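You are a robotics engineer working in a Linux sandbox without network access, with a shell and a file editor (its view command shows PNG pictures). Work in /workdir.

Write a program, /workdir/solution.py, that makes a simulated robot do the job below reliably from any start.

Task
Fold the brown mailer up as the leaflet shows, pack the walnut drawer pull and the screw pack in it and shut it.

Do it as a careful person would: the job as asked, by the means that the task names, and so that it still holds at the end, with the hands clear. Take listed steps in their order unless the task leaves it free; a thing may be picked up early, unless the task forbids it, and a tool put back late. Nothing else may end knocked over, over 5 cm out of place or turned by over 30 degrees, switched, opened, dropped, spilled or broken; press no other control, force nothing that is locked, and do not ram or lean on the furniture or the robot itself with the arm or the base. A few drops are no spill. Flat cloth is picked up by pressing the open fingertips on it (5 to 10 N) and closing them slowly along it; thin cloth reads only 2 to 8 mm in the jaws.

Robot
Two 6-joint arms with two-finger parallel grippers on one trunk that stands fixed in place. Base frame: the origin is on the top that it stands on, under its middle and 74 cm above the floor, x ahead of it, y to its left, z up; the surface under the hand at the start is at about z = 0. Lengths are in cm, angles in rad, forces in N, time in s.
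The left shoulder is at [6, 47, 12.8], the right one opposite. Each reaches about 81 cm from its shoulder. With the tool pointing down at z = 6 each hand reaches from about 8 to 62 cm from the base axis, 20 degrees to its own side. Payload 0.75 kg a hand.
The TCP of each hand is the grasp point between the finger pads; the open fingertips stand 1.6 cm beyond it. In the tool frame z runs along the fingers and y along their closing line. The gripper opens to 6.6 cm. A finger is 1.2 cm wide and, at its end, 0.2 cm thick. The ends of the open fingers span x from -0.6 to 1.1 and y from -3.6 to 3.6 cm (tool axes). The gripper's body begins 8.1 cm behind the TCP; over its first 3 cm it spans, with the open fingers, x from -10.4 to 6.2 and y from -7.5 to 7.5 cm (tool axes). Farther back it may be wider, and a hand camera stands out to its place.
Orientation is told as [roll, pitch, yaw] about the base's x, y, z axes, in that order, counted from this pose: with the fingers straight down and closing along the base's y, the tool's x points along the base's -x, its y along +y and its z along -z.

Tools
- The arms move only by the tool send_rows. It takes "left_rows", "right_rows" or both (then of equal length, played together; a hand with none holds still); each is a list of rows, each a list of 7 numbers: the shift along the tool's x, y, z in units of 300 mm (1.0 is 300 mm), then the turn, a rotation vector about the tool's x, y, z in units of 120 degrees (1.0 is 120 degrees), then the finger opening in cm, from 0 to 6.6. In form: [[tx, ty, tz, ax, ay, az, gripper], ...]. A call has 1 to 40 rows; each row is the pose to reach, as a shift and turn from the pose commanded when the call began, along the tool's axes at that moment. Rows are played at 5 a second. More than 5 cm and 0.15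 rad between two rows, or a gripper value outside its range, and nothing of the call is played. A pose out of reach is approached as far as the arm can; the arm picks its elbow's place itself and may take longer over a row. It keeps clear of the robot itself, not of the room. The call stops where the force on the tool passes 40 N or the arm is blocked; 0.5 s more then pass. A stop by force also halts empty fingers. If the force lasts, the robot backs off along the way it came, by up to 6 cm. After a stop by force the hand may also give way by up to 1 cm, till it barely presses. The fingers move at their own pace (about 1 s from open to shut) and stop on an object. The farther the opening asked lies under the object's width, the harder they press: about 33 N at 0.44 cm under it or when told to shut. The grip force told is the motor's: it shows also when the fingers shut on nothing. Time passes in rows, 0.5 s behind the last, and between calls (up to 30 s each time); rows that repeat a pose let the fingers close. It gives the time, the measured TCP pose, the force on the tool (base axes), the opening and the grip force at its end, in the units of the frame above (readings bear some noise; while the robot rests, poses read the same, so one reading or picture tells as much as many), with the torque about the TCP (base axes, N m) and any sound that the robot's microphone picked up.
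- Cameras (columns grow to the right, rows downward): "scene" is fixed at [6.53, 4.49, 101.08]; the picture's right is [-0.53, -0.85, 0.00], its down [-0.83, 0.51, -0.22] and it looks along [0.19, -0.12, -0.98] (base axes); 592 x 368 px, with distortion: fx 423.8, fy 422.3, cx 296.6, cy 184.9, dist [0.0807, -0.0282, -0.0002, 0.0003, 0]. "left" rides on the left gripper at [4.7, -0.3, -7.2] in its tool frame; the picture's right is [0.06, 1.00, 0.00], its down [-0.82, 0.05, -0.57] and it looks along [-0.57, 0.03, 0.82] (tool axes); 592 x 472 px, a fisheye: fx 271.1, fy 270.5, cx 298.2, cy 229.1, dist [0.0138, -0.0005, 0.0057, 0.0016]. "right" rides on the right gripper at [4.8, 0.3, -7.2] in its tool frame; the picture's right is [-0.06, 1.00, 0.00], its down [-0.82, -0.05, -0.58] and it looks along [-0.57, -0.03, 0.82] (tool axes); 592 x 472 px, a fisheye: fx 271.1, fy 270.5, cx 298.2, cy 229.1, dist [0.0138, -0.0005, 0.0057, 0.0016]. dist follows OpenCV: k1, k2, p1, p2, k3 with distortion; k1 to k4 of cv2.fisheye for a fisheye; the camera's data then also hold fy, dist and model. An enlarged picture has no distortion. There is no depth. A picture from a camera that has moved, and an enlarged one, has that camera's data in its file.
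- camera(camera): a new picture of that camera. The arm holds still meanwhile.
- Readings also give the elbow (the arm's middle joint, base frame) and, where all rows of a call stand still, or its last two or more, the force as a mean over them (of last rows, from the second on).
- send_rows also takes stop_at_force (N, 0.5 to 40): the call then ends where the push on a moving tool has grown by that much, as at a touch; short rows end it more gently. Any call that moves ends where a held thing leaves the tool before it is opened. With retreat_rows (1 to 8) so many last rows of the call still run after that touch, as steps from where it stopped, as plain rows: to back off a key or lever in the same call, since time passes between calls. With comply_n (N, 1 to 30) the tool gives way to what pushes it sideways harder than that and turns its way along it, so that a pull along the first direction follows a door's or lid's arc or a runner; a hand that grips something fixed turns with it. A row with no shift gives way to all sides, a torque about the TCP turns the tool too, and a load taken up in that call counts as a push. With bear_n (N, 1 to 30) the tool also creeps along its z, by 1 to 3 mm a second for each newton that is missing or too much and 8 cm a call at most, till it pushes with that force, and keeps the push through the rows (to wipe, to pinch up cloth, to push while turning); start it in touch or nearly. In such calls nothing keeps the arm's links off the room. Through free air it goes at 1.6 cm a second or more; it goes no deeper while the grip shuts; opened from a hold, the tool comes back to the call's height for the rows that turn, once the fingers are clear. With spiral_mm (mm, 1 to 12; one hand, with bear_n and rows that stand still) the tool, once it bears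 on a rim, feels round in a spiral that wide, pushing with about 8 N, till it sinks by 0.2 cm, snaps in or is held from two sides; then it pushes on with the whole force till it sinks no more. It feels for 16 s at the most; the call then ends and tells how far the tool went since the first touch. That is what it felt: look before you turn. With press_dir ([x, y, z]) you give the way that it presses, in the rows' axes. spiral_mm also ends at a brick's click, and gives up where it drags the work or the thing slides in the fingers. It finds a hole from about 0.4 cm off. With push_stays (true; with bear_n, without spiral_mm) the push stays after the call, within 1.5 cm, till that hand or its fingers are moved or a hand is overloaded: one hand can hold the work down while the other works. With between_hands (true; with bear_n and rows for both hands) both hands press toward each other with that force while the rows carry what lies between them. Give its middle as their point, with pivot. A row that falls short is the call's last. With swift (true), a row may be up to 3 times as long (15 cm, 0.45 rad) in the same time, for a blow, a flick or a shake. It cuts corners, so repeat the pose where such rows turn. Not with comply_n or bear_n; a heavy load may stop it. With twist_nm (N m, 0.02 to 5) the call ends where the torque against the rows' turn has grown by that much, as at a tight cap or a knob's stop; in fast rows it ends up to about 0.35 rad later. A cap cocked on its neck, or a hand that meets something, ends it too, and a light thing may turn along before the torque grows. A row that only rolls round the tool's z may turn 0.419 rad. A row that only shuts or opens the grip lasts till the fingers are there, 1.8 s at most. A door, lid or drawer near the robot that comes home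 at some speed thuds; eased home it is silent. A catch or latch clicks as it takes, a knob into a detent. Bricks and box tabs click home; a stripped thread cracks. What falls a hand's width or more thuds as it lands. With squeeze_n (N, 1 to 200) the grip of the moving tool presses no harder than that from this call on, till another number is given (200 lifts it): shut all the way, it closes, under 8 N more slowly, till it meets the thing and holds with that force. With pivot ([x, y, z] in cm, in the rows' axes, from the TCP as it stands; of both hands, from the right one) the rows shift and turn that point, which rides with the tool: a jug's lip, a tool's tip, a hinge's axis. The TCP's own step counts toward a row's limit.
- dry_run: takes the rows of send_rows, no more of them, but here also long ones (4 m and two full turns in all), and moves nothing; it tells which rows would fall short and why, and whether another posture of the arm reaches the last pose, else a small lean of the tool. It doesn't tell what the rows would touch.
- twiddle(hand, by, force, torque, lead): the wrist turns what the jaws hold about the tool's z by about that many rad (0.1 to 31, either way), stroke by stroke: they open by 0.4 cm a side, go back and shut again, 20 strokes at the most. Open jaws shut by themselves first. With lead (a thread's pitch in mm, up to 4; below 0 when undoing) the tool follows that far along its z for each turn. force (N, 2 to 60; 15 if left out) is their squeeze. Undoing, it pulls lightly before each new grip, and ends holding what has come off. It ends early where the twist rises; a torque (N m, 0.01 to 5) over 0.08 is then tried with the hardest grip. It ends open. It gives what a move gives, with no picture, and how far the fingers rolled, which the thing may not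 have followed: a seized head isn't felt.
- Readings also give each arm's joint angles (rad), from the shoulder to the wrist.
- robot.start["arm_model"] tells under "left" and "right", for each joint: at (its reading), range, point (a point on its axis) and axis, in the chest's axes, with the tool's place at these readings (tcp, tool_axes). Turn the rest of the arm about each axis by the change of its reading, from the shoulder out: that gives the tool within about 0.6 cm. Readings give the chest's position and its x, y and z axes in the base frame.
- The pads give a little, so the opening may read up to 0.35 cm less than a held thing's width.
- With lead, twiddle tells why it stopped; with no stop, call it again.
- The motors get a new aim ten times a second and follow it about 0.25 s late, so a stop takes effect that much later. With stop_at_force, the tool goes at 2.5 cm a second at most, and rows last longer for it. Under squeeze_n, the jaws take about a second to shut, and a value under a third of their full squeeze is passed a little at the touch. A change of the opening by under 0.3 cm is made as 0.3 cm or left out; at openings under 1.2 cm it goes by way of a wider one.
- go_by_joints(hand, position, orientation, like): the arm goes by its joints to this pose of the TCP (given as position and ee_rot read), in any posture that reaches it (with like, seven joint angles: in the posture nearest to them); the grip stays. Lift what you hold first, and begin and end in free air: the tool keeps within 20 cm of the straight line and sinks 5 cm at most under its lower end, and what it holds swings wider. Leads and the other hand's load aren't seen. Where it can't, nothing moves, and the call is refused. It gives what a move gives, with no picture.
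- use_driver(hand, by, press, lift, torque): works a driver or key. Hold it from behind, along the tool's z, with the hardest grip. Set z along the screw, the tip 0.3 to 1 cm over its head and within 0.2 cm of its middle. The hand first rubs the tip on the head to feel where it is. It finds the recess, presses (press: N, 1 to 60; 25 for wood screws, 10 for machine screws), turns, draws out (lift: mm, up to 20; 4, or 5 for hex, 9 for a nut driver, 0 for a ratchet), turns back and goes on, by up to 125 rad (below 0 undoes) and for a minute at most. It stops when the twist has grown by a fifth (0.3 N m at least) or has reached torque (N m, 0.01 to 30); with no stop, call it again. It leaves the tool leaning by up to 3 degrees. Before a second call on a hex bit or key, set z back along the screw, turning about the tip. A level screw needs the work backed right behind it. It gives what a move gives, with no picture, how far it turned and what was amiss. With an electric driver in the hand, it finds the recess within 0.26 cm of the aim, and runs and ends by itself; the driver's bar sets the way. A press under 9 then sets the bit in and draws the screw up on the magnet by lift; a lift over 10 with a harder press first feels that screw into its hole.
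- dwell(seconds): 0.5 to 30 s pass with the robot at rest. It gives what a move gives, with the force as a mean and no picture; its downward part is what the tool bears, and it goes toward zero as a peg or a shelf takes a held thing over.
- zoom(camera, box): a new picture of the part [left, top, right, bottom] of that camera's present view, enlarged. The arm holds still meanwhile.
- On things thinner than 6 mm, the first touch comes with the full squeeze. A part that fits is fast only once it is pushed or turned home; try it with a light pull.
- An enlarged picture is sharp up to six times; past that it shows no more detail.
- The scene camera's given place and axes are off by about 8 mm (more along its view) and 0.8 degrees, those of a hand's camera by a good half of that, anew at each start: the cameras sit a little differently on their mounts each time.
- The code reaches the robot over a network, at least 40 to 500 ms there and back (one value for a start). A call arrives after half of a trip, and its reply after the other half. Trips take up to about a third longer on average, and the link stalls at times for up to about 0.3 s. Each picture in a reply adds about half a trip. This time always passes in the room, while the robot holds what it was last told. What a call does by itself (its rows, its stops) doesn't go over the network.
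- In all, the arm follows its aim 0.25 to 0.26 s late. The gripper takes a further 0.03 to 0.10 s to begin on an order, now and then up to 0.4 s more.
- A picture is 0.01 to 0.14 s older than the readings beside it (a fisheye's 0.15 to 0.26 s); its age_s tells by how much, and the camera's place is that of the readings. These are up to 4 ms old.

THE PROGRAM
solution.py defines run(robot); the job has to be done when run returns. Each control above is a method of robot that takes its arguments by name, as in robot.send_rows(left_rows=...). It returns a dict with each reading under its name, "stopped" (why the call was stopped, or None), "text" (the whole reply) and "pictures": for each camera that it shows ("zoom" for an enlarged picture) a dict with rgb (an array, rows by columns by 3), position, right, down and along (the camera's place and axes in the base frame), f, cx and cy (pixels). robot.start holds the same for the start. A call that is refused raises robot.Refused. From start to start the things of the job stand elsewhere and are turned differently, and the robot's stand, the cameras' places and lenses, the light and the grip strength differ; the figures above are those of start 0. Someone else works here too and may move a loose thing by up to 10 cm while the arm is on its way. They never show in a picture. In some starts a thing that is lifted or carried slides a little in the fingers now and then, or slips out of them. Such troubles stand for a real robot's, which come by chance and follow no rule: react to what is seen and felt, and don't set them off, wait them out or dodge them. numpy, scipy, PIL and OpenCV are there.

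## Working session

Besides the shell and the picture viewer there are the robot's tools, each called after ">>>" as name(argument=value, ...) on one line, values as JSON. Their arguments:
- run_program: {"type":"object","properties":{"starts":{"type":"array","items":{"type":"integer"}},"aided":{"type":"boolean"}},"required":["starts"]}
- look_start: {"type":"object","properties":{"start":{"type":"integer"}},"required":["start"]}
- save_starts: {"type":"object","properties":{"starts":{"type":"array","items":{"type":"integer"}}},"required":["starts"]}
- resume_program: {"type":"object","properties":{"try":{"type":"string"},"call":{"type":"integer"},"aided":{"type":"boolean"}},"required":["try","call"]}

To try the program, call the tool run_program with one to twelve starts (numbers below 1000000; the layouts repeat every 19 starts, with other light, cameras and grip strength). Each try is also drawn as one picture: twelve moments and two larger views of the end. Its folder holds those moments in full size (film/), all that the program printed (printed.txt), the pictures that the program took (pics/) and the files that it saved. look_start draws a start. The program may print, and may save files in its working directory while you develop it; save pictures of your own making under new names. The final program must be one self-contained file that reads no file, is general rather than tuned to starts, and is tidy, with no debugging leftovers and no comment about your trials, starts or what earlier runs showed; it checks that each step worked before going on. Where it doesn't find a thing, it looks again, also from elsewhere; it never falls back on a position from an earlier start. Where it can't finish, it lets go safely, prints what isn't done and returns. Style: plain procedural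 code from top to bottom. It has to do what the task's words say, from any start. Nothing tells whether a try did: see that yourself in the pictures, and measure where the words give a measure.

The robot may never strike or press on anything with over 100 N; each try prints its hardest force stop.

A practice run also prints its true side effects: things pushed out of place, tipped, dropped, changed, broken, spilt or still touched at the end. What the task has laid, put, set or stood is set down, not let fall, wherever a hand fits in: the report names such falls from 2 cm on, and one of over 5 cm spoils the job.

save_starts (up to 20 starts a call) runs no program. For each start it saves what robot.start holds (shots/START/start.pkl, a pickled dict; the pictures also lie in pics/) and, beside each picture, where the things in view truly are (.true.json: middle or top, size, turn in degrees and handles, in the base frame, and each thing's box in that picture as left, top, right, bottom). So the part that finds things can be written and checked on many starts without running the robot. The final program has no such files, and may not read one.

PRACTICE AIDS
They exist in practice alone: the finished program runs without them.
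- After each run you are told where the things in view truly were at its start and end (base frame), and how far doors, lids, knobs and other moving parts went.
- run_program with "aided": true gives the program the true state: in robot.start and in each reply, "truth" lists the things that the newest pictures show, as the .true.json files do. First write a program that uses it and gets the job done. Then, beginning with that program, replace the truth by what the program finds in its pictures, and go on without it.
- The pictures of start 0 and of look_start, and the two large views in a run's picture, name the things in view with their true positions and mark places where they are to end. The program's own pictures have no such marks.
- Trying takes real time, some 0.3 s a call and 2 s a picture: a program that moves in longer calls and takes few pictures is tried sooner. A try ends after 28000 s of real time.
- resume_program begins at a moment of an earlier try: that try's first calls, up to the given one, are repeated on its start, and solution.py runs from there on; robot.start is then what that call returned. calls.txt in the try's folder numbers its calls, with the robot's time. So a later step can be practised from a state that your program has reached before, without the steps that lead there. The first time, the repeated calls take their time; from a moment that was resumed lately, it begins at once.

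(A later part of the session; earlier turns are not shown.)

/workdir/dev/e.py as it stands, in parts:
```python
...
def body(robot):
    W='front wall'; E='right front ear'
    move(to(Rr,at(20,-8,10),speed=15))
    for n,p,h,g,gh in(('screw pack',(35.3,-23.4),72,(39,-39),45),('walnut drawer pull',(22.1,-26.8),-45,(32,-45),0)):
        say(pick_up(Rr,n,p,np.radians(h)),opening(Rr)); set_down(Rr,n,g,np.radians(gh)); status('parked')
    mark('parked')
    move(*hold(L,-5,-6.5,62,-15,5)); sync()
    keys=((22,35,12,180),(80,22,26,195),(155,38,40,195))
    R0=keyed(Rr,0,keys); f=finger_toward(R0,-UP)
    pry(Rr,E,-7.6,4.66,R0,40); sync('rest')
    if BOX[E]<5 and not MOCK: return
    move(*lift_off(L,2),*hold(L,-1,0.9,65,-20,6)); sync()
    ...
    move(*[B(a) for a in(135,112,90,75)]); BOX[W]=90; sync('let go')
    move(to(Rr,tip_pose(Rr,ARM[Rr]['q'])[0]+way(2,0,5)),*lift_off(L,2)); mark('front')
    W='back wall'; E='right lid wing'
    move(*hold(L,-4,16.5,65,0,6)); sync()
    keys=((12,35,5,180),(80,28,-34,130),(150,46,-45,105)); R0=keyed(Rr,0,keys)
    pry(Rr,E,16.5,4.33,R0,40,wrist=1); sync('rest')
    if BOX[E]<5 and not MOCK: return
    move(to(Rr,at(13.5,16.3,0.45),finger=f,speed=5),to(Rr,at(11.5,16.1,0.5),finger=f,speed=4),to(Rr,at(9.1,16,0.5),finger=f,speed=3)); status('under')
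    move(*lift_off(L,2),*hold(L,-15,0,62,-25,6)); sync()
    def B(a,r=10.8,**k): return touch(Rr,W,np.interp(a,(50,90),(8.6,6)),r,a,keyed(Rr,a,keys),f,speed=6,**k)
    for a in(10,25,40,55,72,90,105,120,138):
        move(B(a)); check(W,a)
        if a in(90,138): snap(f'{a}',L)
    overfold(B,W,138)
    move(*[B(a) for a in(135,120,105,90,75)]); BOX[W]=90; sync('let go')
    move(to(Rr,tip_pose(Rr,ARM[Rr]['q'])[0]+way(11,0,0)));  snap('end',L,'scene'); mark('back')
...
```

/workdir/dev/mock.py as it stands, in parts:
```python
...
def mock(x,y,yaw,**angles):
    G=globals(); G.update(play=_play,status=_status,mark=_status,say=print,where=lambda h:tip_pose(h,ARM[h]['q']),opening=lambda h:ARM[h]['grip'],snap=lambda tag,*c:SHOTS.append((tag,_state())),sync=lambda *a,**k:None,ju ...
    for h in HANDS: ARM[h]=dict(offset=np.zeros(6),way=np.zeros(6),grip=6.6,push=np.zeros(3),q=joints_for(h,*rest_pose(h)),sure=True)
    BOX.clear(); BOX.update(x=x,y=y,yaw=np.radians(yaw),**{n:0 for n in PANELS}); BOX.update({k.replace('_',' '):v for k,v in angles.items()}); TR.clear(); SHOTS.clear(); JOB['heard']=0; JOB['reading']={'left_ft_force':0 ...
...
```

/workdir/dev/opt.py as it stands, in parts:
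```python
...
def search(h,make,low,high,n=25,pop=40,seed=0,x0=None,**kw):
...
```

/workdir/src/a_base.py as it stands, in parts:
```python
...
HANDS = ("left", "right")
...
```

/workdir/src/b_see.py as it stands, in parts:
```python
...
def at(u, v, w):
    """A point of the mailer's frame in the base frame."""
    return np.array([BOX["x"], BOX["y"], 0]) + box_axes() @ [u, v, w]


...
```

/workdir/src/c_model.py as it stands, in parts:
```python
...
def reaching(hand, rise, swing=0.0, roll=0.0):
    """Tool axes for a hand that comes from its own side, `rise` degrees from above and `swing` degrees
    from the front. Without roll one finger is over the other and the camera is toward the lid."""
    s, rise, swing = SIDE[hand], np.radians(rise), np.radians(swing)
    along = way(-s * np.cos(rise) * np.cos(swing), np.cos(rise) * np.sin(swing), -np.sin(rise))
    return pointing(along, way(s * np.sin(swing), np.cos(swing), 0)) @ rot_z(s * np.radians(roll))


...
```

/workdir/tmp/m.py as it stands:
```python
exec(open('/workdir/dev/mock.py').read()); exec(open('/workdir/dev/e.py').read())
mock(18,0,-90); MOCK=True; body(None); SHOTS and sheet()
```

```bash
cd /workdir && cat src/b_see.py dev/mock.py dev/off.py dev/opt.py tmp/o.py
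```

```text
# ---------------------------------------------------------------- cameras

def project(camera, points):
    q = (points - camera["position"]) @ camera["axes"].T
    model, k = camera.get("model"), camera.get("dist")
    if model == "fisheye":
        r = np.hypot(q[..., 0], q[..., 1]) + 1e-9
        t = np.arctan2(r, q[..., 2])
        scale = t * (1 + k[0] * t ** 2 + k[1] * t ** 4 + k[2] * t ** 6 + k[3] * t ** 8) / r
    else:
        scale = 1 / np.maximum(q[..., 2], 1e-3)
        if model == "radial":
            r2 = np.minimum((q[..., 0] ** 2 + q[..., 1] ** 2) * scale ** 2, 1.5)
            scale = scale * (1 + k[0] * r2 + k[1] * r2 ** 2 + k[4] * r2 ** 3)
    return np.stack([camera["cx"] + camera["f"] * scale * q[..., 0],
                     camera["cy"] + camera.get("fy", camera["f"]) * scale * q[..., 1]], -1)


def rays(camera, pixels):
    xy = (np.asarray(pixels, float) - [camera["cx"], camera["cy"]]) / [camera["f"], camera.get("fy", camera["f"])]
    model, k = camera.get("model"), camera.get("dist")
    t = d = np.linalg.norm(xy, axis=-1, keepdims=True) + 1e-9
    for _ in range(8):
        if model == "fisheye":
            t = d / (1 + k[0] * t ** 2 + k[1] * t ** 4 + k[2] * t ** 6 + k[3] * t ** 8)
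        elif model == "radial":
            t = d / (1 + k[0] * t ** 2 + k[1] * t ** 4 + k[4] * t ** 6)
    if model != "fisheye":
        t = np.arctan(t)
    return np.concatenate([xy / d * np.sin(t), np.cos(t)], -1) @ camera["axes"]


def sample(image, pixels):
    pixels = np.clip(pixels, -5, 5000).astype(np.float32)
    return cv2.remap(image, pixels[..., 0], pixels[..., 1], cv2.INTER_LINEAR, borderValue=0)


def shifted(camera, change):
    """The camera moved by change[:3] and turned by change[3:], in base axes."""
    return dict(camera, position=camera["position"] + change[:3], axes=camera["axes"] @ turn(change[3:6]).T)


def mounted(camera, offset, mount):
    """A hand camera's true place, given the errors of its arm's joints and of its mount."""
    tcp, R = links(camera["name"], camera["joints"] + offset)[:2]
    place, axes = camera["on_tool"]
    return dict(camera, position=tcp + R @ (place + mount[:3]), axes=axes @ turn(mount[3:]).T @ R.T)


def develop(name, picture):
    """Add a picture's true camera place, its brightness and its colour measures."""
    camera = dict(picture, name=name, position=np.array(picture["position"], float),
                  axes=np.array([picture["right"], picture["down"], picture["along"]]))
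    rgb = cv2.GaussianBlur(picture["rgb"].astype(np.float32), (0, 0), 0.7) + 3
    camera["light"] = rgb.mean(2) - 3
    camera["warm"] = np.log(rgb[..., 0] / rgb[..., 2])
    camera["red"] = np.log(rgb[..., 0] / rgb[..., 1])
    if name == "scene":
        return shifted(camera, JOB["scene_error"])
    camera["joints"] = read_joints(name)
    tcp, R = links(name, camera["joints"])[:2]
    camera["on_tool"] = ARM[name].setdefault("on_tool", (R.T @ (camera["position"] - tcp), camera["axes"] @ R))
    return mounted(camera, ARM[name]["offset"], ARM[name]["mount"])


def look(name):
    return develop(name, JOB["robot"].camera(camera=name)["pictures"][name])


def look_closely(points):
    """An enlarged scene picture that holds these points."""
    camera = shifted(JOB["scene"], JOB["scene_error"])
    pixels, size = project(camera, points), camera["rgb"].shape[1::-1]
    low = np.clip(pixels.min(0) - 12, 0, np.subtract(size, 40))
    high = np.clip(pixels.max(0) + 12, low + 40, size)
    reply = JOB["robot"].zoom(camera="scene", box=[int(x) for x in (*low, *high)])
    return develop("scene", reply["pictures"]["zoom"])


# ---------------------------------------------------------------- the flat blank

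CARD = 0.3
HALF_OUTLINE = [
    (0, 25.1), (5.6, 25.1), (6.4, 24.94), (7.15, 24.42), (7.55, 23.78), (7.7, 23.0), (7.7, 20.45), (8.22, 20.42),
    (8.25, 19.78), (12.55, 18.2), (12.55, 14.95), (11.65, 13.4), (10.6, 12.03), (9.65, 11.23), (8.95, 10.88),
    (8.3, 10.75), (8.3, 10.5), (9.0, 10.48), (9.05, 10.22), (11.2, 10.07), (13.66, 8.63), (13.66, 5.88),
    (13.28, 5.49), (13.28, 5.28), (14.6, 5.28), (14.65, 4.88), (20.3, 4.54), (20.3, 1.03), (20.6, 0.8),
    (20.6, 0.3), (20.6, -0.2), (20.6, -0.7), (20.3, -1.03), (20.3, -4.54), (14.65, -4.88), (14.6, -5.28),
    (13.28, -5.28), (13.28, -5.49), (13.66, -5.88), (13.66, -8.63), (11.2, -10.07), (9.05, -10.22),
    (9.0, -10.42), (1.1, -10.42), (0.93, -9.85), (0.57, -9.48), (0, -9.32)]
OUTLINE = np.array(HALF_OUTLINE + [(-u, v) for u, v in HALF_OUTLINE[-2:0:-1]])


def box_axes():
    return rot_z(BOX["yaw"])


def at(u, v, w):
    """A point of the mailer's frame in the base frame."""
    return np.array([BOX["x"], BOX["y"], 0]) + box_axes() @ [u, v, w]


def blank_corners():
    return np.array([at(u, v, 0) for u, v in OUTLINE])


def find_blank(cameras):
    """Match the blank's shape to the card-coloured part of the table. Gives how much of it was seen."""
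    step, reach = 0.5, 64
    x, y = np.meshgrid(np.arange(-35, 85, step), np.arange(-65, 65, step))
    table = np.stack([x, y, np.full_like(x, CARD)], -1)
    evidence = np.zeros(x.shape, np.float32)
    for camera in cameras:
        pixels = project(camera, table)
        seen, warm = sample(camera["light"], pixels) > 75, sample(camera["warm"], pixels)
        if seen.any():
            warm -= np.clip(np.percentile(warm[seen], 25), -0.2, 0.2)
            evidence += seen * np.where(np.abs(warm - 0.53) < 0.13, 1.0, -1.0 * (warm < 0.2))
    evidence = np.clip(evidence, -1, 1)
    best = -np.inf
    for yaw in np.radians(np.arange(-180, 180, 3)):
        shape = np.zeros((2 * reach + 1,) * 2, np.float32)
        cv2.fillPoly(shape, [np.round(OUTLINE @ rot_z(yaw)[:2, :2].T / step + reach).astype(np.int32)], 1)
        pattern = 2 * shape - cv2.dilate(shape, np.ones((9, 9), np.uint8))
        _, score, _, (col, row) = cv2.minMaxLoc(cv2.matchTemplate(evidence, pattern, cv2.TM_CCORR))
        if score / np.abs(pattern).sum() > best:
            best = score / np.abs(pattern).sum()
            BOX.update(x=x[0, col + reach], y=y[row + reach, 0], yaw=yaw)
    return best


def outline_samples():
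    points, normals = [], []
    for a, b in zip(OUTLINE, np.roll(OUTLINE, -1, 0)):
        n = int(np.linalg.norm(b - a) / 0.4)
        for k in range(n if n > 1 else 0):
            points.append([*(a + (b - a) * (k + 0.5) / n), CARD])
            normals.append(unit([a[1] - b[1], b[0] - a[0], 0]))
    return np.array(points), np.array(normals)


def find_outline(camera, reach):
    """Where the blank's edge shows, within `reach` pixels of where it is expected."""
    local, normals = outline_samples()
    points, normals = at(0, 0, 0) + local @ box_axes().T, normals @ box_axes().T
    facing = np.sum((camera["position"] - points) * normals, 1) > 0
    local[facing, 2] = points[facing, 2] = CARD / 2
    pixels = project(camera, points)
    along = project(camera, points + 0.02 * np.cross(normals, [0, 0, 1])) - pixels
    out = unit(along[:, ::-1] * [-1, 1] + 1e-12)
    out *= np.sign(np.sum(out * (project(camera, points + 0.02 * normals) - pixels), 1))[:, None]
    steps = np.arange(-reach - 3, reach + 3.01, 0.5)
    lines = pixels[:, None] + steps[:, None] * out[:, None]
    warm, light = sample(camera["warm"], lines), sample(camera["light"], lines)
    drop = (warm[:, 2:-10] - warm[:, 10:-2]) * (np.minimum(light[:, :-12], light[:, 12:]) > 60)
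    best = drop.argmax(1)
    peak = np.clip(warm[:, 5:-7] - warm[:, 7:-5], 0, None) ** 2 * (np.abs(np.arange(drop.shape[1]) - best[:, None]) <= 4)
    found = pixels + ((peak @ steps[6:-6]) / (peak.sum(1) + 1e-9))[:, None] * out
    good = (drop.max(1) > 0.22) & (best > 0) & (best < drop.shape[1] - 1)
    return local[good], found[good], out[good]


def outline_misses(camera, edge, place):
    local, found, out = edge
    points = local @ rot_z(place[2]).T + [place[0], place[1], 0]
    return np.sum((project(camera, points) - found) * out, 1)


def trace_outline(camera, reaches):
    """Follow the blank's edge in a picture whose camera is only roughly known. None if it doesn't fit."""
    place, change = (BOX["x"], BOX["y"], BOX["yaw"]), np.zeros(6)
    for reach in reaches:
        edge = find_outline(shifted(camera, change), reach)
        if len(edge[0]) < 60:
            return None
        firm = 1 + reach / 4
        change = least_squares(
            lambda c: np.r_[outline_misses(shifted(camera, c), edge, place), 0.3 * firm * c[:3], 10 * firm * c[3:]],
            change, loss="soft_l1" if reach > 10 else "cauchy", f_scale=max(0.5, reach / 10), max_nfev=30).x
    close = np.abs(outline_misses(shifted(camera, change), edge, place)) < 0.8
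    return tuple(part[close] for part in edge) if close.mean() > 0.75 else None


def calibrate(views):
    """Solve for the blank's place and the errors of joints and cameras, from pictures of its edge."""
    spread = np.r_[5, 5, 0.2, [1.0] * 3, [0.015] * 3, 2 * [0.015, 0.01, 0.01, 0.04, 0.04, 0.05, 0.4, 0.4, 0.4, 0.01, 0.01, 0.01]]
    start = np.r_[BOX["x"], BOX["y"], BOX["yaw"], np.zeros(30)]
    first = {"left": 9, "right": 21}

    def misses(z):
        x, out = start + z * spread, [z]
        for camera, edge, weight in views:
            if camera["name"] == "scene":
                camera = shifted(camera, x[3:9])
            else:
                k = first[camera["name"]]
                camera = mounted(camera, x[k:k + 6], x[k + 6:k + 12])
            out.append(weight @ outline_misses(camera, edge, x[:3]))
        return np.concatenate(out)

    x = start + least_squares(misses, np.zeros(33), loss="soft_l1", f_scale=2.0, max_nfev=25).x * spread
    BOX.update(x=x[0], y=x[1], yaw=x[2])
    JOB["scene_error"] = x[3:9]
    for hand, k in first.items():
        ARM[hand].update(offset=x[k:k + 6], mount=x[k + 6:k + 12], q=ARM[hand]["q"] + x[k:k + 6] - ARM[hand]["offset"])
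    return np.sqrt(np.mean(misses((x - start) / spread)[33:] ** 2))


def view_weight(camera, edge):
    """Turns a view's misses into six numbers of unit spread, allowing for the play in the arm."""
    play_of = np.array([0.06] * 3 + [0.002] * 3) * (0.2 if camera["name"] == "scene" else 1)
    place = (BOX["x"], BOX["y"], BOX["yaw"])
    here = outline_misses(camera, edge, place)
    slopes = np.array([outline_misses(shifted(camera, d), edge, place) - here for d in np.diag(play_of)])
    _, strength, directions = np.linalg.svd(slopes, full_matrices=False)
    return directions / np.sqrt(strength ** 2 + 0.6 ** 2)[:, None]


def survey():
    """Find the blank, then show it to every camera from several sides to calibrate them and the arms."""
    if find_blank([look("scene")] + JOB["first_views"]) < 0.3:
        return False
    JOB["first_views"] = []
    middle = at(0, 5, 0)
    middle[0] = np.clip(middle[0], 19, 30)
    cameras = [look_closely(blank_corners())]
    for out, up, lean_in, lean_ahead, roll in ((15, 13, 0.1, 0.0, 0.0), (13, 10, 0.3, -0.4, 1.1), (9, 9, 0.65, 0.0, 0.2),
                                               (13, 12, 0.3, 0.3, -1.1), (14, 8, 0.2, -0.35, -0.4)):
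        point = {}
        for hand, s in SIDE.items():
            R = pointing([lean_ahead, s * lean_in, -1], [0, -s, 0]) @ rot_z(s * roll)
            point |= to(hand, middle + [0, -s * out, up], R, 6.6, speed=18, wrist=1, wait=1)
        move(point)
        cameras += [look(hand) for hand in HANDS]
    views = []
    for camera in cameras:
        edge = trace_outline(camera, (32, 24, 16, 10, 6, 4, 4))
        if edge is not None:
            views.append((camera, edge, view_weight(camera, edge)))
    names = [camera["name"] for camera, _, _ in views]
    if min(names.count(hand) for hand in HANDS) < 3 or "scene" not in names:
        return False
    return calibrate(views) < 2.5


def begin(robot):
    JOB.update(robot=robot, reading=robot.start, heard=0, scene_error=np.zeros(6))
    for hand in HANDS:
        ARM[hand] = dict(offset=np.zeros(6), mount=np.zeros(6), way=np.zeros(6), grip=6.6)
        adopt_pose(hand)
    JOB["scene"] = develop("scene", robot.start["pictures"]["scene"])
    JOB["first_views"] = [develop(hand, robot.start["pictures"][hand]) for hand in HANDS]
    move(to("left", *rest_pose("left"), speed=18) | to("right", *rest_pose("right"), speed=18))
    for hand in HANDS:
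        tip, R = rest_pose(hand)
        jump(hand, joints_for(hand, tip + [-1, 0, 1], R))


# kinematic stand-in for the robot: joint margins, clearances, drawings
exec(open('/workdir/dev/off.py').read())
from scipy.spatial import ConvexHull, cKDTree
def _box(x0,x1,y0,y1,z0,z1): return np.array([[x,y,z] for x in(x0,x1) for y in(y0,y1) for z in(z0,z1)],float)
def hand_parts(g):
    P=[]
    for f in(-1,1):
        P.append(np.array([[x,f*(g/2+y),z] for z,xs,ys in((1.6,(-.25,.75),(0,.22)),(-3,(-2.1,2.0),(.55,2.2)),(-5,(-3,2.5),(.8,2.5)),(-7.2,(-2,1.7),(.8,2.5))) for x in xs for y in ys]))
    return P+[_box(-2,1.7,-7.5,7.5,-10,-7.2),_box(1.7,6.2,-1.3,1.3,-9.5,-6.8),_box(-11,-3,-2.4,2.4,-14,-9.5),_box(-2.7,2.7,-3,3,-23,-10)]
def arm_parts(h,q,g):
    tcp,R,pts,ax=links(h,q); out=[p@R.T+tcp for p in hand_parts(g)]
    for a,b,y in((pts[2],pts[3],ax[4]),(pts[1],pts[2],ax[1])):
        x=unit(b-a); out.append(_box(-2,np.linalg.norm(b-a)+2,-3,3,-2.5,2.5)@np.array([x,y,np.cross(x,y)])+a)
    return out
def dense(p,step=0.8):
    H=ConvexHull(p); E={tuple(sorted((t[i],t[(i+1)%3]))) for t in H.simplices for i in range(3)}
    return np.concatenate([np.linspace(p[a],p[b],int(np.linalg.norm(p[a]-p[b])/step)+2) for a,b in E])
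def panel_poly(n,st):
    R,t=panel_frame(n,st); return np.c_[np.array(PANELS[n][3],float),np.zeros(len(PANELS[n][3]))]@R.T+t
_pp={}
def panel_pts(n,st):
    if n not in _pp:
        o=np.array(PANELS[n][3],np.float32); g=np.array([(u,v) for u in np.arange(o[:,0].min(),o[:,0].max(),.4) for v in np.arange(o[:,1].min(),o[:,1].max(),.4) if cv2.pointPolygonTest(o,(float(u),float(v)),False)>=0]+[p for a,b in zip(o,np.roll(o,1,0)) for p in np.linspace(a,b,int(np.linalg.norm(a-b)/.3)+2)])
        _pp[n]=np.c_[g,np.zeros(len(g))]
    R,t=panel_frame(n,st); return _pp[n]@R.T+t
PARTN=['fin-','fin+','rail','eye','d405','wrist','fore','upper']
def card_hits(h,q,g,st,margin=0.0):
    out=[]; P={n:panel_pts(n,st) for n in PANELS}
    for pn,p in zip(PARTN,arm_parts(h,q,g)):
        E=ConvexHull(p).equations
        for n in PANELS:
            d=(P[n]@E[:,:3].T+E[:,3]).max(1).min()-0.15
            if d<margin: out.append(f"{h[0]}.{pn}/{''.join(w[0] for w in n.split())}{d:.1f}")
    return out
def clear(st):
    o={}; D={}
    for h in HANDS:
        q,g=st[h]; P=arm_parts(h,q,g); D[h]=np.concatenate([dense(p,1.2) for p in P[:7]])
        o[h[0]+'q5']=abs(q[4]); o[h[0]+'lim']=min((q-JOINT_LOW).min(),(JOINT_HIGH-q).min())
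        o[h[0]+'tab']=min(p[:,2].min() for p in P[2:]); o[h[0]+'pole']=np.hypot(D[h][:,0],D[h][:,1]).min()-2.2
        o[h[0]+'leaf']=(44+0.6*np.minimum(D[h][:,2],26)-D[h][:,0]+np.maximum(D[h][:,2]-27,0)*3).min()
    o['hands']=cKDTree(D['left']).query(D['right'])[0].min(); return o
def draw(st,eye,size=(400,300),f=2600,mid=None):
    mid=at(0,0,6) if mid is None else mid; z=-unit(way(*eye)); x=unit(np.cross(z,UP+1e-3*way(0,1,0)))
    cam=dict(position=mid-300*z,axes=np.array([x,np.cross(z,x),z]),f=f,cx=size[0]/2,cy=size[1]/2)
    im=np.full((size[1],size[0],3),235,np.uint8); zb=np.full(im.shape[:2],1e9); X,Y=np.meshgrid(np.arange(size[0]),np.arange(size[1])); ray=rays(cam,np.stack([X,Y],-1))
    def face(p,n,col,edge=False):
        m=np.zeros(zb.shape,np.uint8); px=np.round(project(cam,p)*8).astype(np.int32); cv2.fillPoly(m,[px],1,shift=3)
        if edge: cv2.polylines(m,[px],True,2,shift=3)
        i=np.nonzero(m); dd=np.linalg.norm(p-cam['position'],axis=1); d=np.clip(((p[0]-cam['position'])@n)/(ray[i]@n+1e-9),dd.min()-.5,dd.max()); k=d<zb[i]; i=(i[0][k],i[1][k])
        zb[i]=d[k]; im[i]=np.array(col)*(0.55+0.45*abs(n@unit([.3,.5,.8])))*np.where(m[i]==2,.4,1)[:,None]
    for n in PANELS: face(panel_poly(n,st['box']),panel_frame(n,st['box'])[0][:,2],(110,170,220),True)
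    parts=[(p,(200,120,90) if h=='left' else (110,160,110)) for h in HANDS for p in arm_parts(h,*st[h])]+[(_box(-2,2,-2,2,0,12),(90,90,90))]
    for p,c in parts:
        H=ConvexHull(p)
        for t,e in zip(H.simplices,H.equations):
            if e[:3]@z<0.05: face(p[t],e[:3],c)
    return im
TR=[]; SHOTS=[]
def _state(): return dict({h:(ARM[h]['q'].copy(),ARM[h]['grip']) for h in HANDS},box=dict(BOX))
def _play(tracks):
    for k in range(len(next(iter(tracks.values())))):
        for h,t in tracks.items(): ARM[h].update(q=t[k][0],grip=t[k][1],push=t[k][2])
        TR.append(_state())
    return True
def _status(tag=''):
    C=[clear(s) for s in TR[::2]+[_state()]]; m={k:min(c[k] for c in C) for k in C[0]}
    lim=dict(q5=.35,lim=.15,tab=1,pole=5,leaf=3,ands=4)
    print(f"{tag}: {len(TR)/5:.1f}s",*[np.round(ARM[h]['q'][3:],1) for h in HANDS],' '.join(f'{k}={v:.2f}' for k,v in m.items() if v<lim[k[1:]]),'|',*[x for h in HANDS for x in card_hits(h,*_state()[h],BOX,0.3) if not('fin' in x and '-' not in x[-4:])]); TR.clear()
def mock(x,y,yaw,**angles):
    G=globals(); G.update(play=_play,status=_status,mark=_status,say=print,where=lambda h:tip_pose(h,ARM[h]['q']),opening=lambda h:ARM[h]['grip'],snap=lambda tag,*c:SHOTS.append((tag,_state())),sync=lambda *a,**k:None,jump=lambda h,q:ARM[h].update(q=q),linger=lambda s:None)
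    for h in HANDS: ARM[h]=dict(offset=np.zeros(6),way=np.zeros(6),grip=6.6,push=np.zeros(3),q=joints_for(h,*rest_pose(h)),sure=True)
    BOX.clear(); BOX.update(x=x,y=y,yaw=np.radians(yaw),**{n:0 for n in PANELS}); BOX.update({k.replace('_',' '):v for k,v in angles.items()}); TR.clear(); SHOTS.clear(); JOB['heard']=0; JOB['reading']={'left_ft_force':0,'right_ft_force':0}
def sheet(eyes=((0.3,-1,0.7),),cols=4,pick=None,**k):
    ims=[]
    for tag,st in SHOTS if pick is None else [SHOTS[i] for i in pick]:
        for e in eyes: ims.append(cv2.putText(draw(st,e,**k),tag,(3,14),0,.5,(0,0,200)))
    while len(ims)%cols: ims.append(ims[0]*0)
    cv2.imwrite('/workdir/tmp/a.png',np.vstack([np.hstack(ims[i:i+cols]) for i in range(0,len(ims),cols)]))
# offline access to the program's functions
import glob,sys
sys.path.insert(0,'/workdir/tmp')
for _f in sorted(glob.glob('/workdir/src/*.py'))+['/workdir/dev/harness.py']: exec(compile(open(_f).read(),_f,'exec'))
from mont import montage
def restore(e):
    ARM.clear(); ARM.update(copy.deepcopy(e['ARM'])); BOX.clear(); BOX.update(copy.deepcopy(e['BOX'])); JOB.update(copy.deepcopy(e['JOB'])); JOB['reading']=e['r'] if 'left_position' in e['r'] else e['reading']
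def loadlog(d): return pickle.load(open(f'/workdir/runs/{d}/log.pkl','rb'))
def loadcam(d,e):
    restore(e); p=dict(e['pic']); p['rgb']=cv2.imread(f"/workdir/runs/{d}/{p['file']}")[...,::-1].copy(); return develop(e['kw']['camera'],p)
def etruth(e): return {t['name'].replace('brown mailer','').strip():t for t in e['r'].get('truth',[])}
# offline search for hand orientations with good margins
exec(open('/workdir/dev/mock.py').read())
from functools import lru_cache
def _planes(p):
    E=ConvexHull(p).equations; return np.unique(np.round(E,4),axis=0)
_F=_planes(hand_parts(0)[1]); _B=[_planes(p) for p in hand_parts(0)[2:]]
_BV=np.concatenate(hand_parts(0)[2:]); _BD=np.concatenate([dense(p,2.5) for p in hand_parts(0)[2:]]); _BD=np.unique(np.round(_BD,2),axis=0)
_FV=hand_parts(0)[1]
@lru_cache(2000)
def _cloud(key):
    st=dict(key); P=[panel_pts(n,st)[::2] for n in PANELS]
    return np.concatenate(P).astype(np.float32),np.concatenate([[i]*len(p) for i,p in enumerate(P)])
PN=[''.join(w[0] for w in n.split()) for n in PANELS]
def body_dist(P): return np.min([(P@E[:,:3].T+E[:,3]).max(1) for E in _B],0)
def finger_dist(P,g):
    Q=P.copy(); Q[:,1]=np.abs(Q[:,1])-g/2; return (Q@_F[:,:3].T+_F[:,3]).max(1),np.linalg.norm(Q-TIP,axis=1)
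def margins(h,q,g,st,other=None,soft=(),floor=1.2):
    tcp,R,pts,ax=links(h,q); m={}
    m['q5']=(abs(q[4])-0.3)/0.1; m['lim']=min((q-JOINT_LOW).min(),(JOINT_HIGH-q).min())/0.1
    D=_BD@R.T+tcp; F=np.concatenate([(_FV+[0,g/2,0])*[1,s,1] for s in(1,-1)]); FW=F@R.T+tcp
    m['tab']=D[:,2].min()-floor; m['ftab']=(FW[F[:,2]<1,2].min()-0.3)/0.3
    A=np.concatenate([D,FW]); fore=np.linspace(pts[2],pts[3],8)
    m['pole']=min(np.hypot(A[:,0],A[:,1]).min()-2.2,np.hypot(fore[:,0],fore[:,1]).min()-6)/2-2
    m['leaf']=(44+0.6*np.minimum(A[:,2],26)-A[:,0]+np.maximum(A[:,2]-27,0)*3).min()-2
    C,lab=_cloud(tuple(st.items())); P=((C-tcp)@R).astype(np.float32); k=(P[:,2]<2.5)&(np.abs(P[:,0]+2)<12)&(np.abs(P[:,1])<11); P=P[k]; lab=lab[k]
    if len(P):
        k=P[:,2]<-4
        if k.any(): d=body_dist(P[k]); m['body/'+PN[lab[k][d.argmin()]]]=(d.min()-0.9)/0.7
        d,r=finger_dist(P,g); s=(d-0.15+0.25)/np.maximum(r,1)/0.1
        s=np.where(r<1.2,9,s)
        for n,b in dict(soft).items(): s[lab==list(PANELS).index(n)]+=b
        m['fin/'+PN[lab[s.argmin()]]]=s.min()
    if other is not None:
        t2,R2=links(OTHER[h],other[0])[:2]; P=(A-t2)@R2; P2=(_BD@R2.T+t2-tcp)@R
        m['hands']=(min(body_dist(P).min(),body_dist(P2).min(),finger_dist(P,other[1])[0].min()+1)-3)/1.5
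    return m
def judge(h,poses,other=None,show=False,**kw):
    best=None
    tips=[p-f*g/2*R[:,1] for p,R,g,f,_ in poses]
    q=joints_for(h,tips[0],poses[0][1]); opts=[]
    for q0 in(q,np.r_[q[:3],wrap(q[3]+np.pi),-q[4],wrap(q[5]+np.pi)]):
        qs=[q0]
        for t,p in zip(tips[1:],poses[1:]):
            n=joints_for(h,t,p[1]); n=n if n[4]*q0[4]>0 else np.r_[n[:3],n[3]+np.pi,-n[4],n[5]+np.pi]
            qs.append(qs[-1]+wrap(n-qs[-1]))
        qs=np.array(qs); opts.append((min((qs-JOINT_LOW).min(),(JOINT_HIGH-qs).min(),0.4)+0.01*np.sign(q0[4]),qs))
    qs=max(opts,key=lambda o:o[0])[1]; V=[]
    for k,(q,p) in enumerate(zip(qs,poses)):
        m=margins(h,q,p[2],BOX|p[4],other[k] if isinstance(other,list) else other,**kw)
        if k: m['step']=(0.9-np.abs(q-qs[k-1]).max())/0.15
        V+=list(m.values())
        if show: print('  ',np.round(q[3:],2),' '.join(f'{a}={b:.1f}' for a,b in m.items() if b<2))
    V=np.array(V); return V.min()-np.log(np.exp(-2*(V-V.min())).sum())/2
def search(h,make,low,high,n=25,pop=40,seed=0,x0=None,**kw):
    rng=np.random.default_rng(seed); low,high=np.array(low,float),np.array(high,float)
    X=rng.uniform(low,high,(pop*4,len(low)))
    if x0 is not None: X[0]=x0
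    S=np.array([judge(h,make(*x),**kw) for x in X]); k=np.argsort(-S)[:pop]; X,S=X[k],S[k]
    for it in range(n):
        for i in range(pop):
            a,b=rng.choice(pop,2,False); e=np.argsort(-S)[rng.integers(5)]
            y=np.clip(X[i]+0.7*(X[e]-X[i])+0.6*(X[a]-X[b]),low,high); s=judge(h,make(*y),**kw)
            if s>S[i]: X[i],S[i]=y,s
    x=np.round(X[S.argmax()],1); print('best',x,round(S.max(),2)); judge(h,make(*x),show=True,**kw); return x
def show_poses(h,poses,other=None,tag=''):
    for p,R,g,f,a in poses:
        SHOTS.append((tag,{h:(joints_for(h,p-f*g/2*R[:,1],R),g),OTHER[h]:other or (ARM[OTHER[h]]['q'],6.6),'box':BOX|a}))
exec(open('/workdir/dev/opt.py').read())
mock(18,0,-90)
L,Rr=HANDS
W='front wall'
other=(joints_for(L,at(-7.8,3.6,.5),reaching(L,65,-20,90)),4.5)
for U in(2,4.5):
    def mk(s0,e1,s1,r1,e2,s2,r2):
        R0=reaching(Rr,35,s0,180); f=finger_toward(R0,-UP); K=np.array([[35,s0,180],[e1,s1,r1],[e2,s2,r2]])
        P=[(at(14,-7.6,.15),R0,6.6,f,{}),(at(12.5,-7.6,3),R0,6.6,f,{})]
        return P+[(on(W,u,4.4,-0.2-0.4*np.sin(np.radians(a)),a),reaching(Rr,*[np.interp(a,(22,80,155),k) for k in K.T]),6.6,f,{W:a,'right front ear':np.interp(a,(40,80,130),(35,15,0))}) for a,u in((40,8.3),(60,8),(90,U),(112,U),(135,U),(155,U))]
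    print(U); search(Rr,mk,(0,15,10,120,20,0,90),(20,45,45,200,70,45,200),n=12,other=other)
W='back wall'; BOX['front wall']=92
other=(joints_for(L,at(-15,0,.5),reaching(L,62,-25,90)),6)
def mk(s0,e1,s1,r1,e2,s2,r2):
    R0=reaching(Rr,35,s0,180); f=finger_toward(R0,-UP); K=np.array([[35,s0,180],[e1,s1,r1],[e2,s2,r2]])
    P=[(at(13.5,16.3,.15),R0,6.6,f,{})]
    return P+[(on(W,u,10.8,-0.2-0.5*np.sin(np.radians(a)),a),reaching(Rr,*[np.interp(a,(12,80,150),k) for k in K.T]),6.6,f,{W:a,'right lid wing':np.interp(a,(30,70),(35,15))}) for a,u in((12,9),(30,9),(50,9),(70,8),(90,6),(112,6),(135,6),(150,6))]
search(Rr,mk,(-20,0,-50,100,10,-50,80),(20,50,10,220,90,10,220),n=15,other=other)
```

View /workdir/start0/pics/000_scene.png

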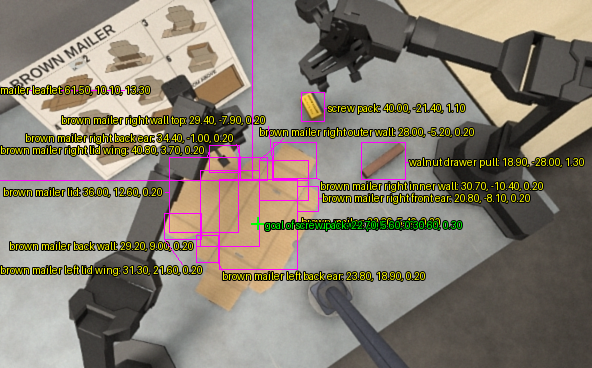

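```bash
cd /workdir && python3 - <<'E'
s=open('dev/e.py').read()
s=s.replace("(('screw pack',(35.3,-23.4),72,(39,-39),45),('walnut drawer pull',(22.1,-26.8),-45,(32,-45),0))","(('screw pack',(35.3,-23.4),252,(39,-37),200),('walnut drawer pull',(22.1,-26.8),135,(32,-45),180))")
open('dev/e.py','w').write(s)
E
python3 tmp/m.py 2>&1 | head -60
```

```text
False 0.0
parked: 12.2s [0.  1.6 0.3] [-0.   1.1 -0.1] rleaf=0.72 |
False 0.0
parked: 10.2s [0.  1.6 0.3] [0.  1.  0.1]  |
parked: 0.0s [0.  1.6 0.3] [0.  1.  0.1]  |
pry: table -0.07 miss [-0. -0. -0.] depth 1.06 [-1.06  0.    0.  ] 0
up: 13.0s [-0.6  0.4  1. ] [ 0.3 -0.4  1.4] rq5=0.02 |
under: 8.0s [-0.5  0.7  1.1] [ 0.4 -0.5  1.3]  | l.fin-/f-0.0
60: 1.6s [-0.5  0.7  1.1] [ 0.7 -0.7  1.4]  | l.fin-/f-0.0 r.fin-/fw-0.2 r.fin-/rfe-0.4
100: 3.2s [-0.5  0.7  1.1] [ 0.9 -0.7  1.3] hands=2.34 | l.fin-/f-0.0 r.fin-/fw-0.0
ear: 5.2s [-0.5  0.7  1.1] [ 0.2 -0.5  1.5] hands=2.95 | l.fin-/f-0.0 r.fin-/rfe-0.4
60: 8.0s [-0.5  0.7  1.2] [ 1.1 -0.9  1.2] hands=3.60 |
75: 0.6s [-0.5  0.7  1.2] [ 1.  -0.9  1.3]  |
90: 0.6s [-0.5  0.7  1.2] [ 0.9 -0.8  1.4]  |
112: 0.6s [-0.5  0.7  1.2] [ 1.  -0.7  1.2] hands=3.43 |
138: 0.6s [-0.5  0.7  1.2] [ 1.2 -0.6  1.1] hands=2.24 |
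gap -0.00: 0.2s [-0.5  0.7  1.2] [ 1.2 -0.6  1.1] hands=2.24 |
held 5: 0.0s [-0.5  0.7  1.2] [ 1.2 -0.6  1.1] hands=2.24 |
free: 2.0s [-0.5  0.7  1.2] [ 1.  -0.9  1.2] hands=2.34 |
held 10: 2.0s [-0.5  0.7  1.2] [ 1.2 -0.6  1.1] hands=2.24 |
free: 2.0s [-0.5  0.7  1.2] [ 1.  -0.9  1.2] hands=2.34 |
held 30: 2.0s [-0.5  0.7  1.2] [ 1.2 -0.6  1.1] hands=2.24 |
free: 2.0s [-0.5  0.7  1.2] [ 1.  -0.9  1.2] hands=2.34 |
held 30: 2.0s [-0.5  0.7  1.2] [ 1.2 -0.6  1.1] hands=2.24 |
free: 2.0s [-0.5  0.7  1.2] [ 1.  -0.9  1.2] hands=2.34 |
front: 6.0s [-0.5  0.7  1.1] [ 1.2 -0.8  1. ] hands=2.24 |
pry: table -0.07 miss [ 0. -0. -0.] depth 1.06 [-1.06 -0.    0.  ] 0
up: 11.2s [-0.4  0.7  1. ] [ 1.6  0.7 -0.6] rq5=0.09 |
under: 3.0s [-0.4  0.7  1. ] [ 1.7  0.6 -0.7]  |
10: 5.0s [-0.8  0.6  1.7] [ 1.7  0.6 -0.6]  | r.fin-/rlw-0.4
25: 0.6s [-0.8  0.6  1.7] [ 1.5  0.7 -0.7]  | r.fin-/rlw-0.6
40: 0.6s [-0.8  0.6  1.7] [ 1.4  0.9 -0.9]  | r.fin-/rlw-0.9
55: 0.6s [-0.8  0.6  1.7] [ 1.3  1.  -1.1]  | r.fin-/rlw-0.1
72: 0.6s [-0.8  0.6  1.7] [ 1.2  1.1 -1.3]  | r.fin-/l-0.0
90: 0.6s [-0.8  0.6  1.7] [ 1.2  1.2 -1.4]  |
105: 0.6s [-0.8  0.6  1.7] [ 1.1  1.1 -1.5]  | l.fin+/lbe-0.2
120: 0.6s [-0.8  0.6  1.7] [ 1.1  1.  -1.5]  | l.fin+/lbe-0.6
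138: 0.6s [-0.8  0.6  1.7] [ 1.   1.  -1.6]  | l.fin+/lbe-0.5
gap 0.00: 0.2s [-0.8  0.6  1.7] [ 1.   1.  -1.6]  | l.fin+/lbe-0.5
held 5: 0.0s [-0.8  0.6  1.7] [ 1.   1.  -1.6]  | l.fin+/lbe-0.5
free: 2.8s [-0.8  0.6  1.7] [ 1.3  1.1 -1.3]  | l.fin+/lbe-0.5
held 10: 2.8s [-0.8  0.6  1.7] [ 1.   1.  -1.6]  | l.fin+/lbe-0.5
free: 2.8s [-0.8  0.6  1.7] [ 1.3  1.1 -1.3]  | l.fin+/lbe-0.5
held 30: 2.8s [-0.8  0.6  1.7] [ 1.   1.  -1.6]  | l.fin+/lbe-0.5
free: 2.8s [-0.8  0.6  1.7] [ 1.3  1.1 -1.3]  | l.fin+/lbe-0.5
held 30: 2.8s [-0.8  0.6  1.7] [ 1.   1.  -1.6]  | l.fin+/lbe-0.5
free: 2.8s [-0.8  0.6  1.7] [ 1.3  1.1 -1.3]  | l.fin+/lbe-0.5
back: 6.8s [-0.8  0.6  1.7] [ 1.1  1.3 -1.5]  |
```

```bash
cd /workdir && sed -i 's/hold(L,-15,0,62,-25,6)/hold(L,-17,-0.5,62,-25,6)/' dev/e.py && python3 tmp/m.py 2>&1 | tail -14 | head -6 && ./mk dev/e.py
```

```text
90: 0.6s [-0.8  0.6  1.7] [ 1.2  1.2 -1.4]  |
105: 0.6s [-0.8  0.6  1.7] [ 1.1  1.1 -1.5]  |
120: 0.6s [-0.8  0.6  1.7] [ 1.1  1.  -1.5]  |
138: 0.6s [-0.8  0.6  1.7] [ 1.   1.  -1.6]  |
gap 0.00: 0.2s [-0.8  0.6  1.7] [ 1.   1.  -1.6]  |
held 5: 0.0s [-0.8  0.6  1.7] [ 1.   1.  -1.6]  |
```

>>> resume_program(try="016_start7", call=40, aided=true)

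```text
start 7: the program ran to its end; ended at 263 s after 62 calls; force stops 0; side effects: order box right dust is still touched; order box left inner is still touched; picture: runs/029_start7/film.png
truly, at the start (base frame, cm): brown mailer middle [22.4, 2.1, 0.2], turned -79.0 degrees; walnut drawer pull middle [21.8, -26.9, 1.3], turned -45.0 degrees; brown mailer inside top [22.8, 2.2, 0.3], turned -79.0 degrees; screw pack middle [35.0, -23.5, 1.1], turned -108.0 degrees; brown mailer lid middle [37.6, 4.9, 0.2], turned to -0.0 degrees (shut 90.0, open 0.0); brown mailer back wall middle [30.1, 3.5, 0.2], turned to -0.0 degrees (shut 90.0, open 0.0); brown mailer right lid wing middle [39.5, -5.0, 0.2], turned to 0.0 degrees (shut 90.0, open 0.0); brown mailer right back ear middle [32.0, -7.5, 0.2], turned to 0.0 degrees (shut 90.0, open 0.0); brown mailer tuck flap middle [44.7, 6.3, 0.2], turned to -0.0 degrees (shut 90.0, open 0.0); brown mailer left lid wing middle [35.8, 14.9, 0.2], turned to 0.0 degrees (shut 90.0, open 0.0); brown mailer left back ear middle [27.9, 14.5, 0.2], turned to 0.0 degrees (shut 90.0, open 0.0); brown mailer right outer wall middle [24.6, -9.7, 0.2], turned to -0.0 degrees (shut 90.0, open 0.0); brown mailer right wall top middle [25.2, -12.7, 0.2], turned to -0.0 degrees (shut 90.0, open 0.0); brown mailer left outer wall middle [20.2, 13.9, 0.2], turned to -0.0 degrees (shut 90.0, open 0.0); brown mailer right inner wall middle [25.7, -15.5, 0.2], turned to 0.0 degrees (shut 90.0, open 0.0); mailer leaflet middle [61.2, 6.6, 13.3], turned -93.0 degrees
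truly, at the end (base frame, cm): brown mailer middle [17.7, 1.2, 4.1], turned -90.0 degrees; walnut drawer pull middle [31.4, -45.1, 1.3], turned 0.0 degrees; brown mailer inside top [18.1, 1.3, 4.2], turned -90.0 degrees; screw pack middle [38.8, -37.1, 1.1], turned -160.0 degrees; brown mailer left inner wall middle [17.7, 18.6, 0.1], turned to 6.8 degrees (shut 90.0, open 0.0); brown mailer left wall top middle [17.7, 15.7, 0.2], turned to 6.8 degrees (shut 90.0, open 0.0); brown mailer right lid wing middle [33.2, -8.2, 7.7], turned to 15.7 degrees (shut 90.0, open 0.0); brown mailer left outer wall middle [17.7, 12.8, 0.8], turned to 2.8 degrees (shut 90.0, open 0.0); brown mailer right back ear middle [25.4, -9.5, 7.3], turned to 0.1 degrees (shut 90.0, open 0.0); brown mailer left front ear middle [12.3, 12.7, 3.3], turned to -1.1 degrees (shut 90.0, open 0.0); brown mailer left back ear middle [25.3, 12.0, 1.0], turned to 1.3 degrees (shut 90.0, open 0.0); brown mailer lid middle [33.1, 1.3, 4.4], turned to 0.4 degrees (shut 90.0, open 0.0); brown mailer back wall middle [25.5, 1.3, 4.2], turned to 1.3 degrees (shut 90.0, open 0.0); brown mailer right outer wall middle [17.7, -10.3, 7.5], turned to 0.0 degrees (shut 90.0, open 0.0); brown mailer right wall top middle [17.7, -13.1, 8.3], turned to 0.7 degrees (shut 90.0, open 0.0); brown mailer tuck flap middle [40.4, 1.4, 4.6], turned to 0.3 degrees (shut 90.0, open 0.0)
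truly, parts that move: brown mailer lid turns from 90 (shut) to 0 (open) degrees: -0 at the start, -0 to 0.4 on the way, 0.4 at the end; brown mailer back wall turns from 90 (shut) to 0 (open) degrees: -0 at the start, -0 to 1.3 on the way, 1.3 at the end; brown mailer right lid wing turns from 90 (shut) to 0 (open) degrees: 0 at the start, 0 to 33.6 on the way, 15.7 at the end; brown mailer right back ear turns from 90 (shut) to 0 (open) degrees: 0 at the start, 0 to 0.1 on the way, 0.1 at the end; brown mailer tuck flap turns from 90 (shut) to 0 (open) degrees: -0 at the start, -0 to 0.3 on the way, 0.3 at the end; brown mailer left lid wing turns from 90 (shut) to 0 (open) degrees: 0 at the start, 0 to 0.9 on the way, 0.9 at the end; brown mailer left back ear turns from 90 (shut) to 0 (open) degrees: 0 at the start, 0 to 1.3 on the way, 1.3 at the end; brown mailer right outer wall turns from 90 (shut) to 0 (open) degrees: -0 at the start, -0 to 0.1 on the way, 0 at the end
```

```bash
cd /workdir && ./see
```

```text
runs/029_start7
True 3.48
[43 60s] parked:  | 17.6,0.0,-90 | l[2 0 3] r[1 0 0]
True 2.09
[45 73s] parked:  | 17.6,0.0,-90 | l[2 1 5] r[ 1 -1  0]
[45 73s] MARK parked:  | 17.6,0.0,-90 | l[2 1 5] r[ 1 -1  0]
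[46 76s] sync:  | 17.6,0.0,-90 | l[-1 -1  0] r[1 0 1]
pry: table 0.29 miss [ 0.15 -0.03 -0.07] depth 0.42000000000000004 [-0.19 -0.07 -0.04] [-0.3, -17.2, 9.2]
[54 90s] up: rfe=35 | 17.6,0.0,-90 | l[-1 -1  0] r[ 3 -1 -3]
[55 92s] rest: rfe=12 | 17.6,0.0,-90 | l[-1 -1  0] r[-1  1  1]
[56 97s] sync: rfe=12 | 17.6,0.0,-90 | l[-1  0  0] r[0 1 1]
[57 100s] under: fw=7.1 rfe=31 | 17.6,0.1,-90 | l[-1  0  0] r[ 1 -2 -3]
[58 103s] 60: fw=45 rfe=18 | 17.6,0.1,-90 | l[-2  0  0] r[  7  -7 -11]
[59 106s] 100: fw=85 rfe=15 | 17.6,0.2,-90 | l[-2  0  0] r[  0 -13  -3]
[60 109s] down: fw=45 rfe=15 | 17.7,0.2,-90 | l[-2  0  0] r[ 1  0 -1]
[61 113s] ear: fw=40 rfe=-4.5 | 17.6,0.2,-90 | l[-2  0  0] r[-1  1  1]
[63 115s] ear: fw=38 rfe=3.6 | 17.6,0.2,-90 | l[-2  0  0] r[ 0 -1  0]
[64 120s] sync: fw=38 rfe=3.6 | 17.7,0.2,-90 | l[-1 -1 -1] r[0 0 0]
[66 124s] 60: fw=60 rfe=4.0 | 17.7,0.2,-90 | l[-1 -1  0] r[ 0 -3 -1]
[67 125s] 75: fw=70 rfe=4.0 | 17.7,0.2,-90 | l[-1 -1  0] r[ 0 -7 -3]
[68 126s] 90: fw=81 rfe=4.0 | 17.7,0.2,-90 | l[-1 -1  0] r[  0 -10  -2]
[69 127s] 112: fw=99 rfe=4.0 | 17.7,0.2,-90 | l[-1 -1  0] r[ -2 -13   0]
[70 128s] 138: fw=125 rfe=1.4 rwt=0.9 | 17.7,0.2,-90 | l[-1 -1  0] r[ -4 -13   2]
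[72 130s] gap -1.03: fw=137 lfe=-3.3 rfe=-2.8 rwt=0.9 | 17.7,0.2,-90 | l[-1 -1  0] r[ -5 -14   4]
[73 135s] held 5: fw=139 lfe=-8.3 rfe=-9.4 rwt=0.9 | 17.7,0.2,-90 | l[-1 -1  0] r[ -5 -13   3]
[74 138s] free: fw=80 lfe=-1.1 rfe=-1.6 rwt=0.9 | 17.7,0.2,-90 | l[-1 -1  0] r[-1 -1  0]
[76 152s] held 10: fw=141 lfe=-14 rfe=-16 rwt=0.8 | 17.7,0.2,-90 | l[-2  0 -1] r[ -4 -10   3]
[77 154s] free: fw=84 lfe=-0.9 rfe=-2.0 rwt=0.8 | 17.7,0.2,-90 | l[-2  0 -1] r[-1  0  0]
[79 188s] held 30: fw=142 lfe=-14 rfe=-16 rwt=0.8 | 17.7,0.3,-90 | l[-3  0 -1] r[ -6 -10   3]
[80 190s] free: fw=84 lfe=-0.9 rfe=-2.0 rwt=0.8 | 17.7,0.3,-90 | l[-3  0 -1] r[-1  0  1]
[82 224s] held 30: fw=142 lfe=-15 rfe=-16 rwt=0.8 | 17.7,0.4,-90 | l[-3  1  0] r[-5 -9  3]
[83 227s] free: fw=85 lfe=-1.0 rfe=-2.1 rwt=0.8 | 17.7,0.4,-90 | l[-3  1  0] r[-1  0  1]
[85 232s] let go: fw=85 lfe=-1.2 rfe=-2.1 rwt=0.8 | 17.7,0.4,-90 | l[-3  1  0] r[0 0 1]
[86 235s] MARK front: fw=84 lfe=-1.2 rfe=-2.1 rwt=0.8 | 17.8,0.3,-90 | l[-1  2  0] r[ 0 -2 -1]
[87 238s] sync: fw=84 rfe=-2.1 rwt=0.8 tf=0.3 | 17.8,0.4,-90 | l[ 0 -1 -1] r[ 0 -2 -1]
pry: table 0.18 miss [ 0.02 -0.04 -0.05] depth 0.1 [ 0.08  0.03 -0.04] [-4.5, -5.3, 3.0]
[93 250s] up: rlw=34 rwt=0.8 tf=0.3 | 17.7,0.4,-90 | l[ 0 -1 -1] r[ 3  0 -3]
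[94 252s] rest: rlw=11 rwt=0.8 tf=0.3 | 17.7,0.4,-90 | l[-1 -1 -1] r[0 0 0]
[95 254s] under: rlw=26 rwt=0.8 tf=0.3 | 17.7,0.4,-90 | l[-1 -1 -1] r[ 3  1 -3]
[96 259s] sync: lbe=1.3 lfe=-1.2 liw=0.5 llw=0.9 low=1.5 rlw=17 tf=0.3 | 17.7,0.7,-90 t2 | l[ 0 -1  0] r[ 0  0 -2]
[97 260s] 10: lbe=1.3 lfe=-1.2 liw=1.7 llw=0.9 low=2.4 lwt=1.9 rlw=16 tf=0.3 | 17.7,0.8,-90 t6 | l[ 0 -1  0] r[ 1  0 -1]
[98 262s] 25: bw=0.6 lbe=1.3 lfe=-1.2 liw=4.2 low=2.8 lwt=4.5 rlw=15 rwt=0.7 tf=0.3 | 17.7,1.0,-90 t11 | l[ 0 -1  0] r[1 0 0]
[99 263s] 40: bw=1.3 lbe=1.3 lfe=-1.1 liw=6.7 low=2.8 lwt=6.8 l=0.4 rlw=16 rwt=0.7 tf=0.3 | 17.7,1.2,-90 t16 | l[ 0 -1  0] r[1 1 0]
Traceback (most recent call last):
  File "solution.py", line 798, in start_dev
    body(spy)
    ~~~~^^^^^
  File "solution.py", line 864, in body
    move(B(a)); check(W,a)
                ~~~~~^^^^^
  File "solution.py", line 816, in check
    if not MOCK and name in truth() and abs(ang(name)-a)>tol: snap('bad','left','right','scene'); raise Trouble('off')
                                                                                                  ^^^^^^^^^^^^^^^^^^^^
<run_path>.Trouble: off
```

```bash
cd /workdir && cat > tmp/o.py <<'E'
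exec(open('/workdir/dev/opt.py').read())
mock(18,0,-90,front_wall=85)
L,Rr=HANDS
for u,g in((-7,0),(-7,2),(-6,0),(-5,0)):
    def mk(v,e,s,r):
        return [(at(u,v,.7),reaching(L,e,s,r),g,0,{'back wall':a,'left back ear':b}) for a,b in((0,0),(125,0),(143,-15))]
    print(u,g); search(L,mk,(-3.2,10,-30,30),(0,60,30,150),n=10)
E
python3 tmp/o.py
```

```text
-7 0
best [ -3.2  38.9 -10.9 126.8] -1.54
   [-2.04  0.57  1.92] tab=0.5 body/liw=0.3 fin/lfe=0.4
   [-2.04  0.57  1.92] tab=0.5 body/llw=-0.7 fin/llw=0.0
   [-2.04  0.57  1.92] tab=0.5 body/llw=-0.8 fin/llw=-1.1
-7 2
best [ -2.8  37.9  -8.7 125.7] -1.55
   [-2.13  0.57  2.  ] tab=0.2 body/liw=0.1 fin/lfe=-0.3
   [-2.13  0.57  2.  ] tab=0.2 body/llw=-0.6 fin/lfe=-0.3
   [-2.13  0.57  2.  ] tab=0.2 body/llw=-0.8 fin/llw=-1.0
-6 0
best [  0.   47.8 -30.   30. ] -1.79
   [ 1.97 -0.71 -0.05] tab=1.2 body/liw=0.9
   [ 1.97 -0.71 -0.05] tab=1.2 body/llw=-0.5 fin/l=-1.4
   [ 1.97 -0.71 -0.05] tab=1.2 body/lbe=0.9 fin/lbe=-1.4
-5 0
best [  0.   47.9 -30.  150. ] -2.12
   [-1.15  0.71  0.96] tab=1.2 body/lbe=0.9
   [-1.15  0.71  0.96] tab=1.2 body/llw=-1.7 fin/bw=-1.5
   [-1.15  0.71  0.96] tab=1.2 body/llw=0.5 fin/l=-1.5
```

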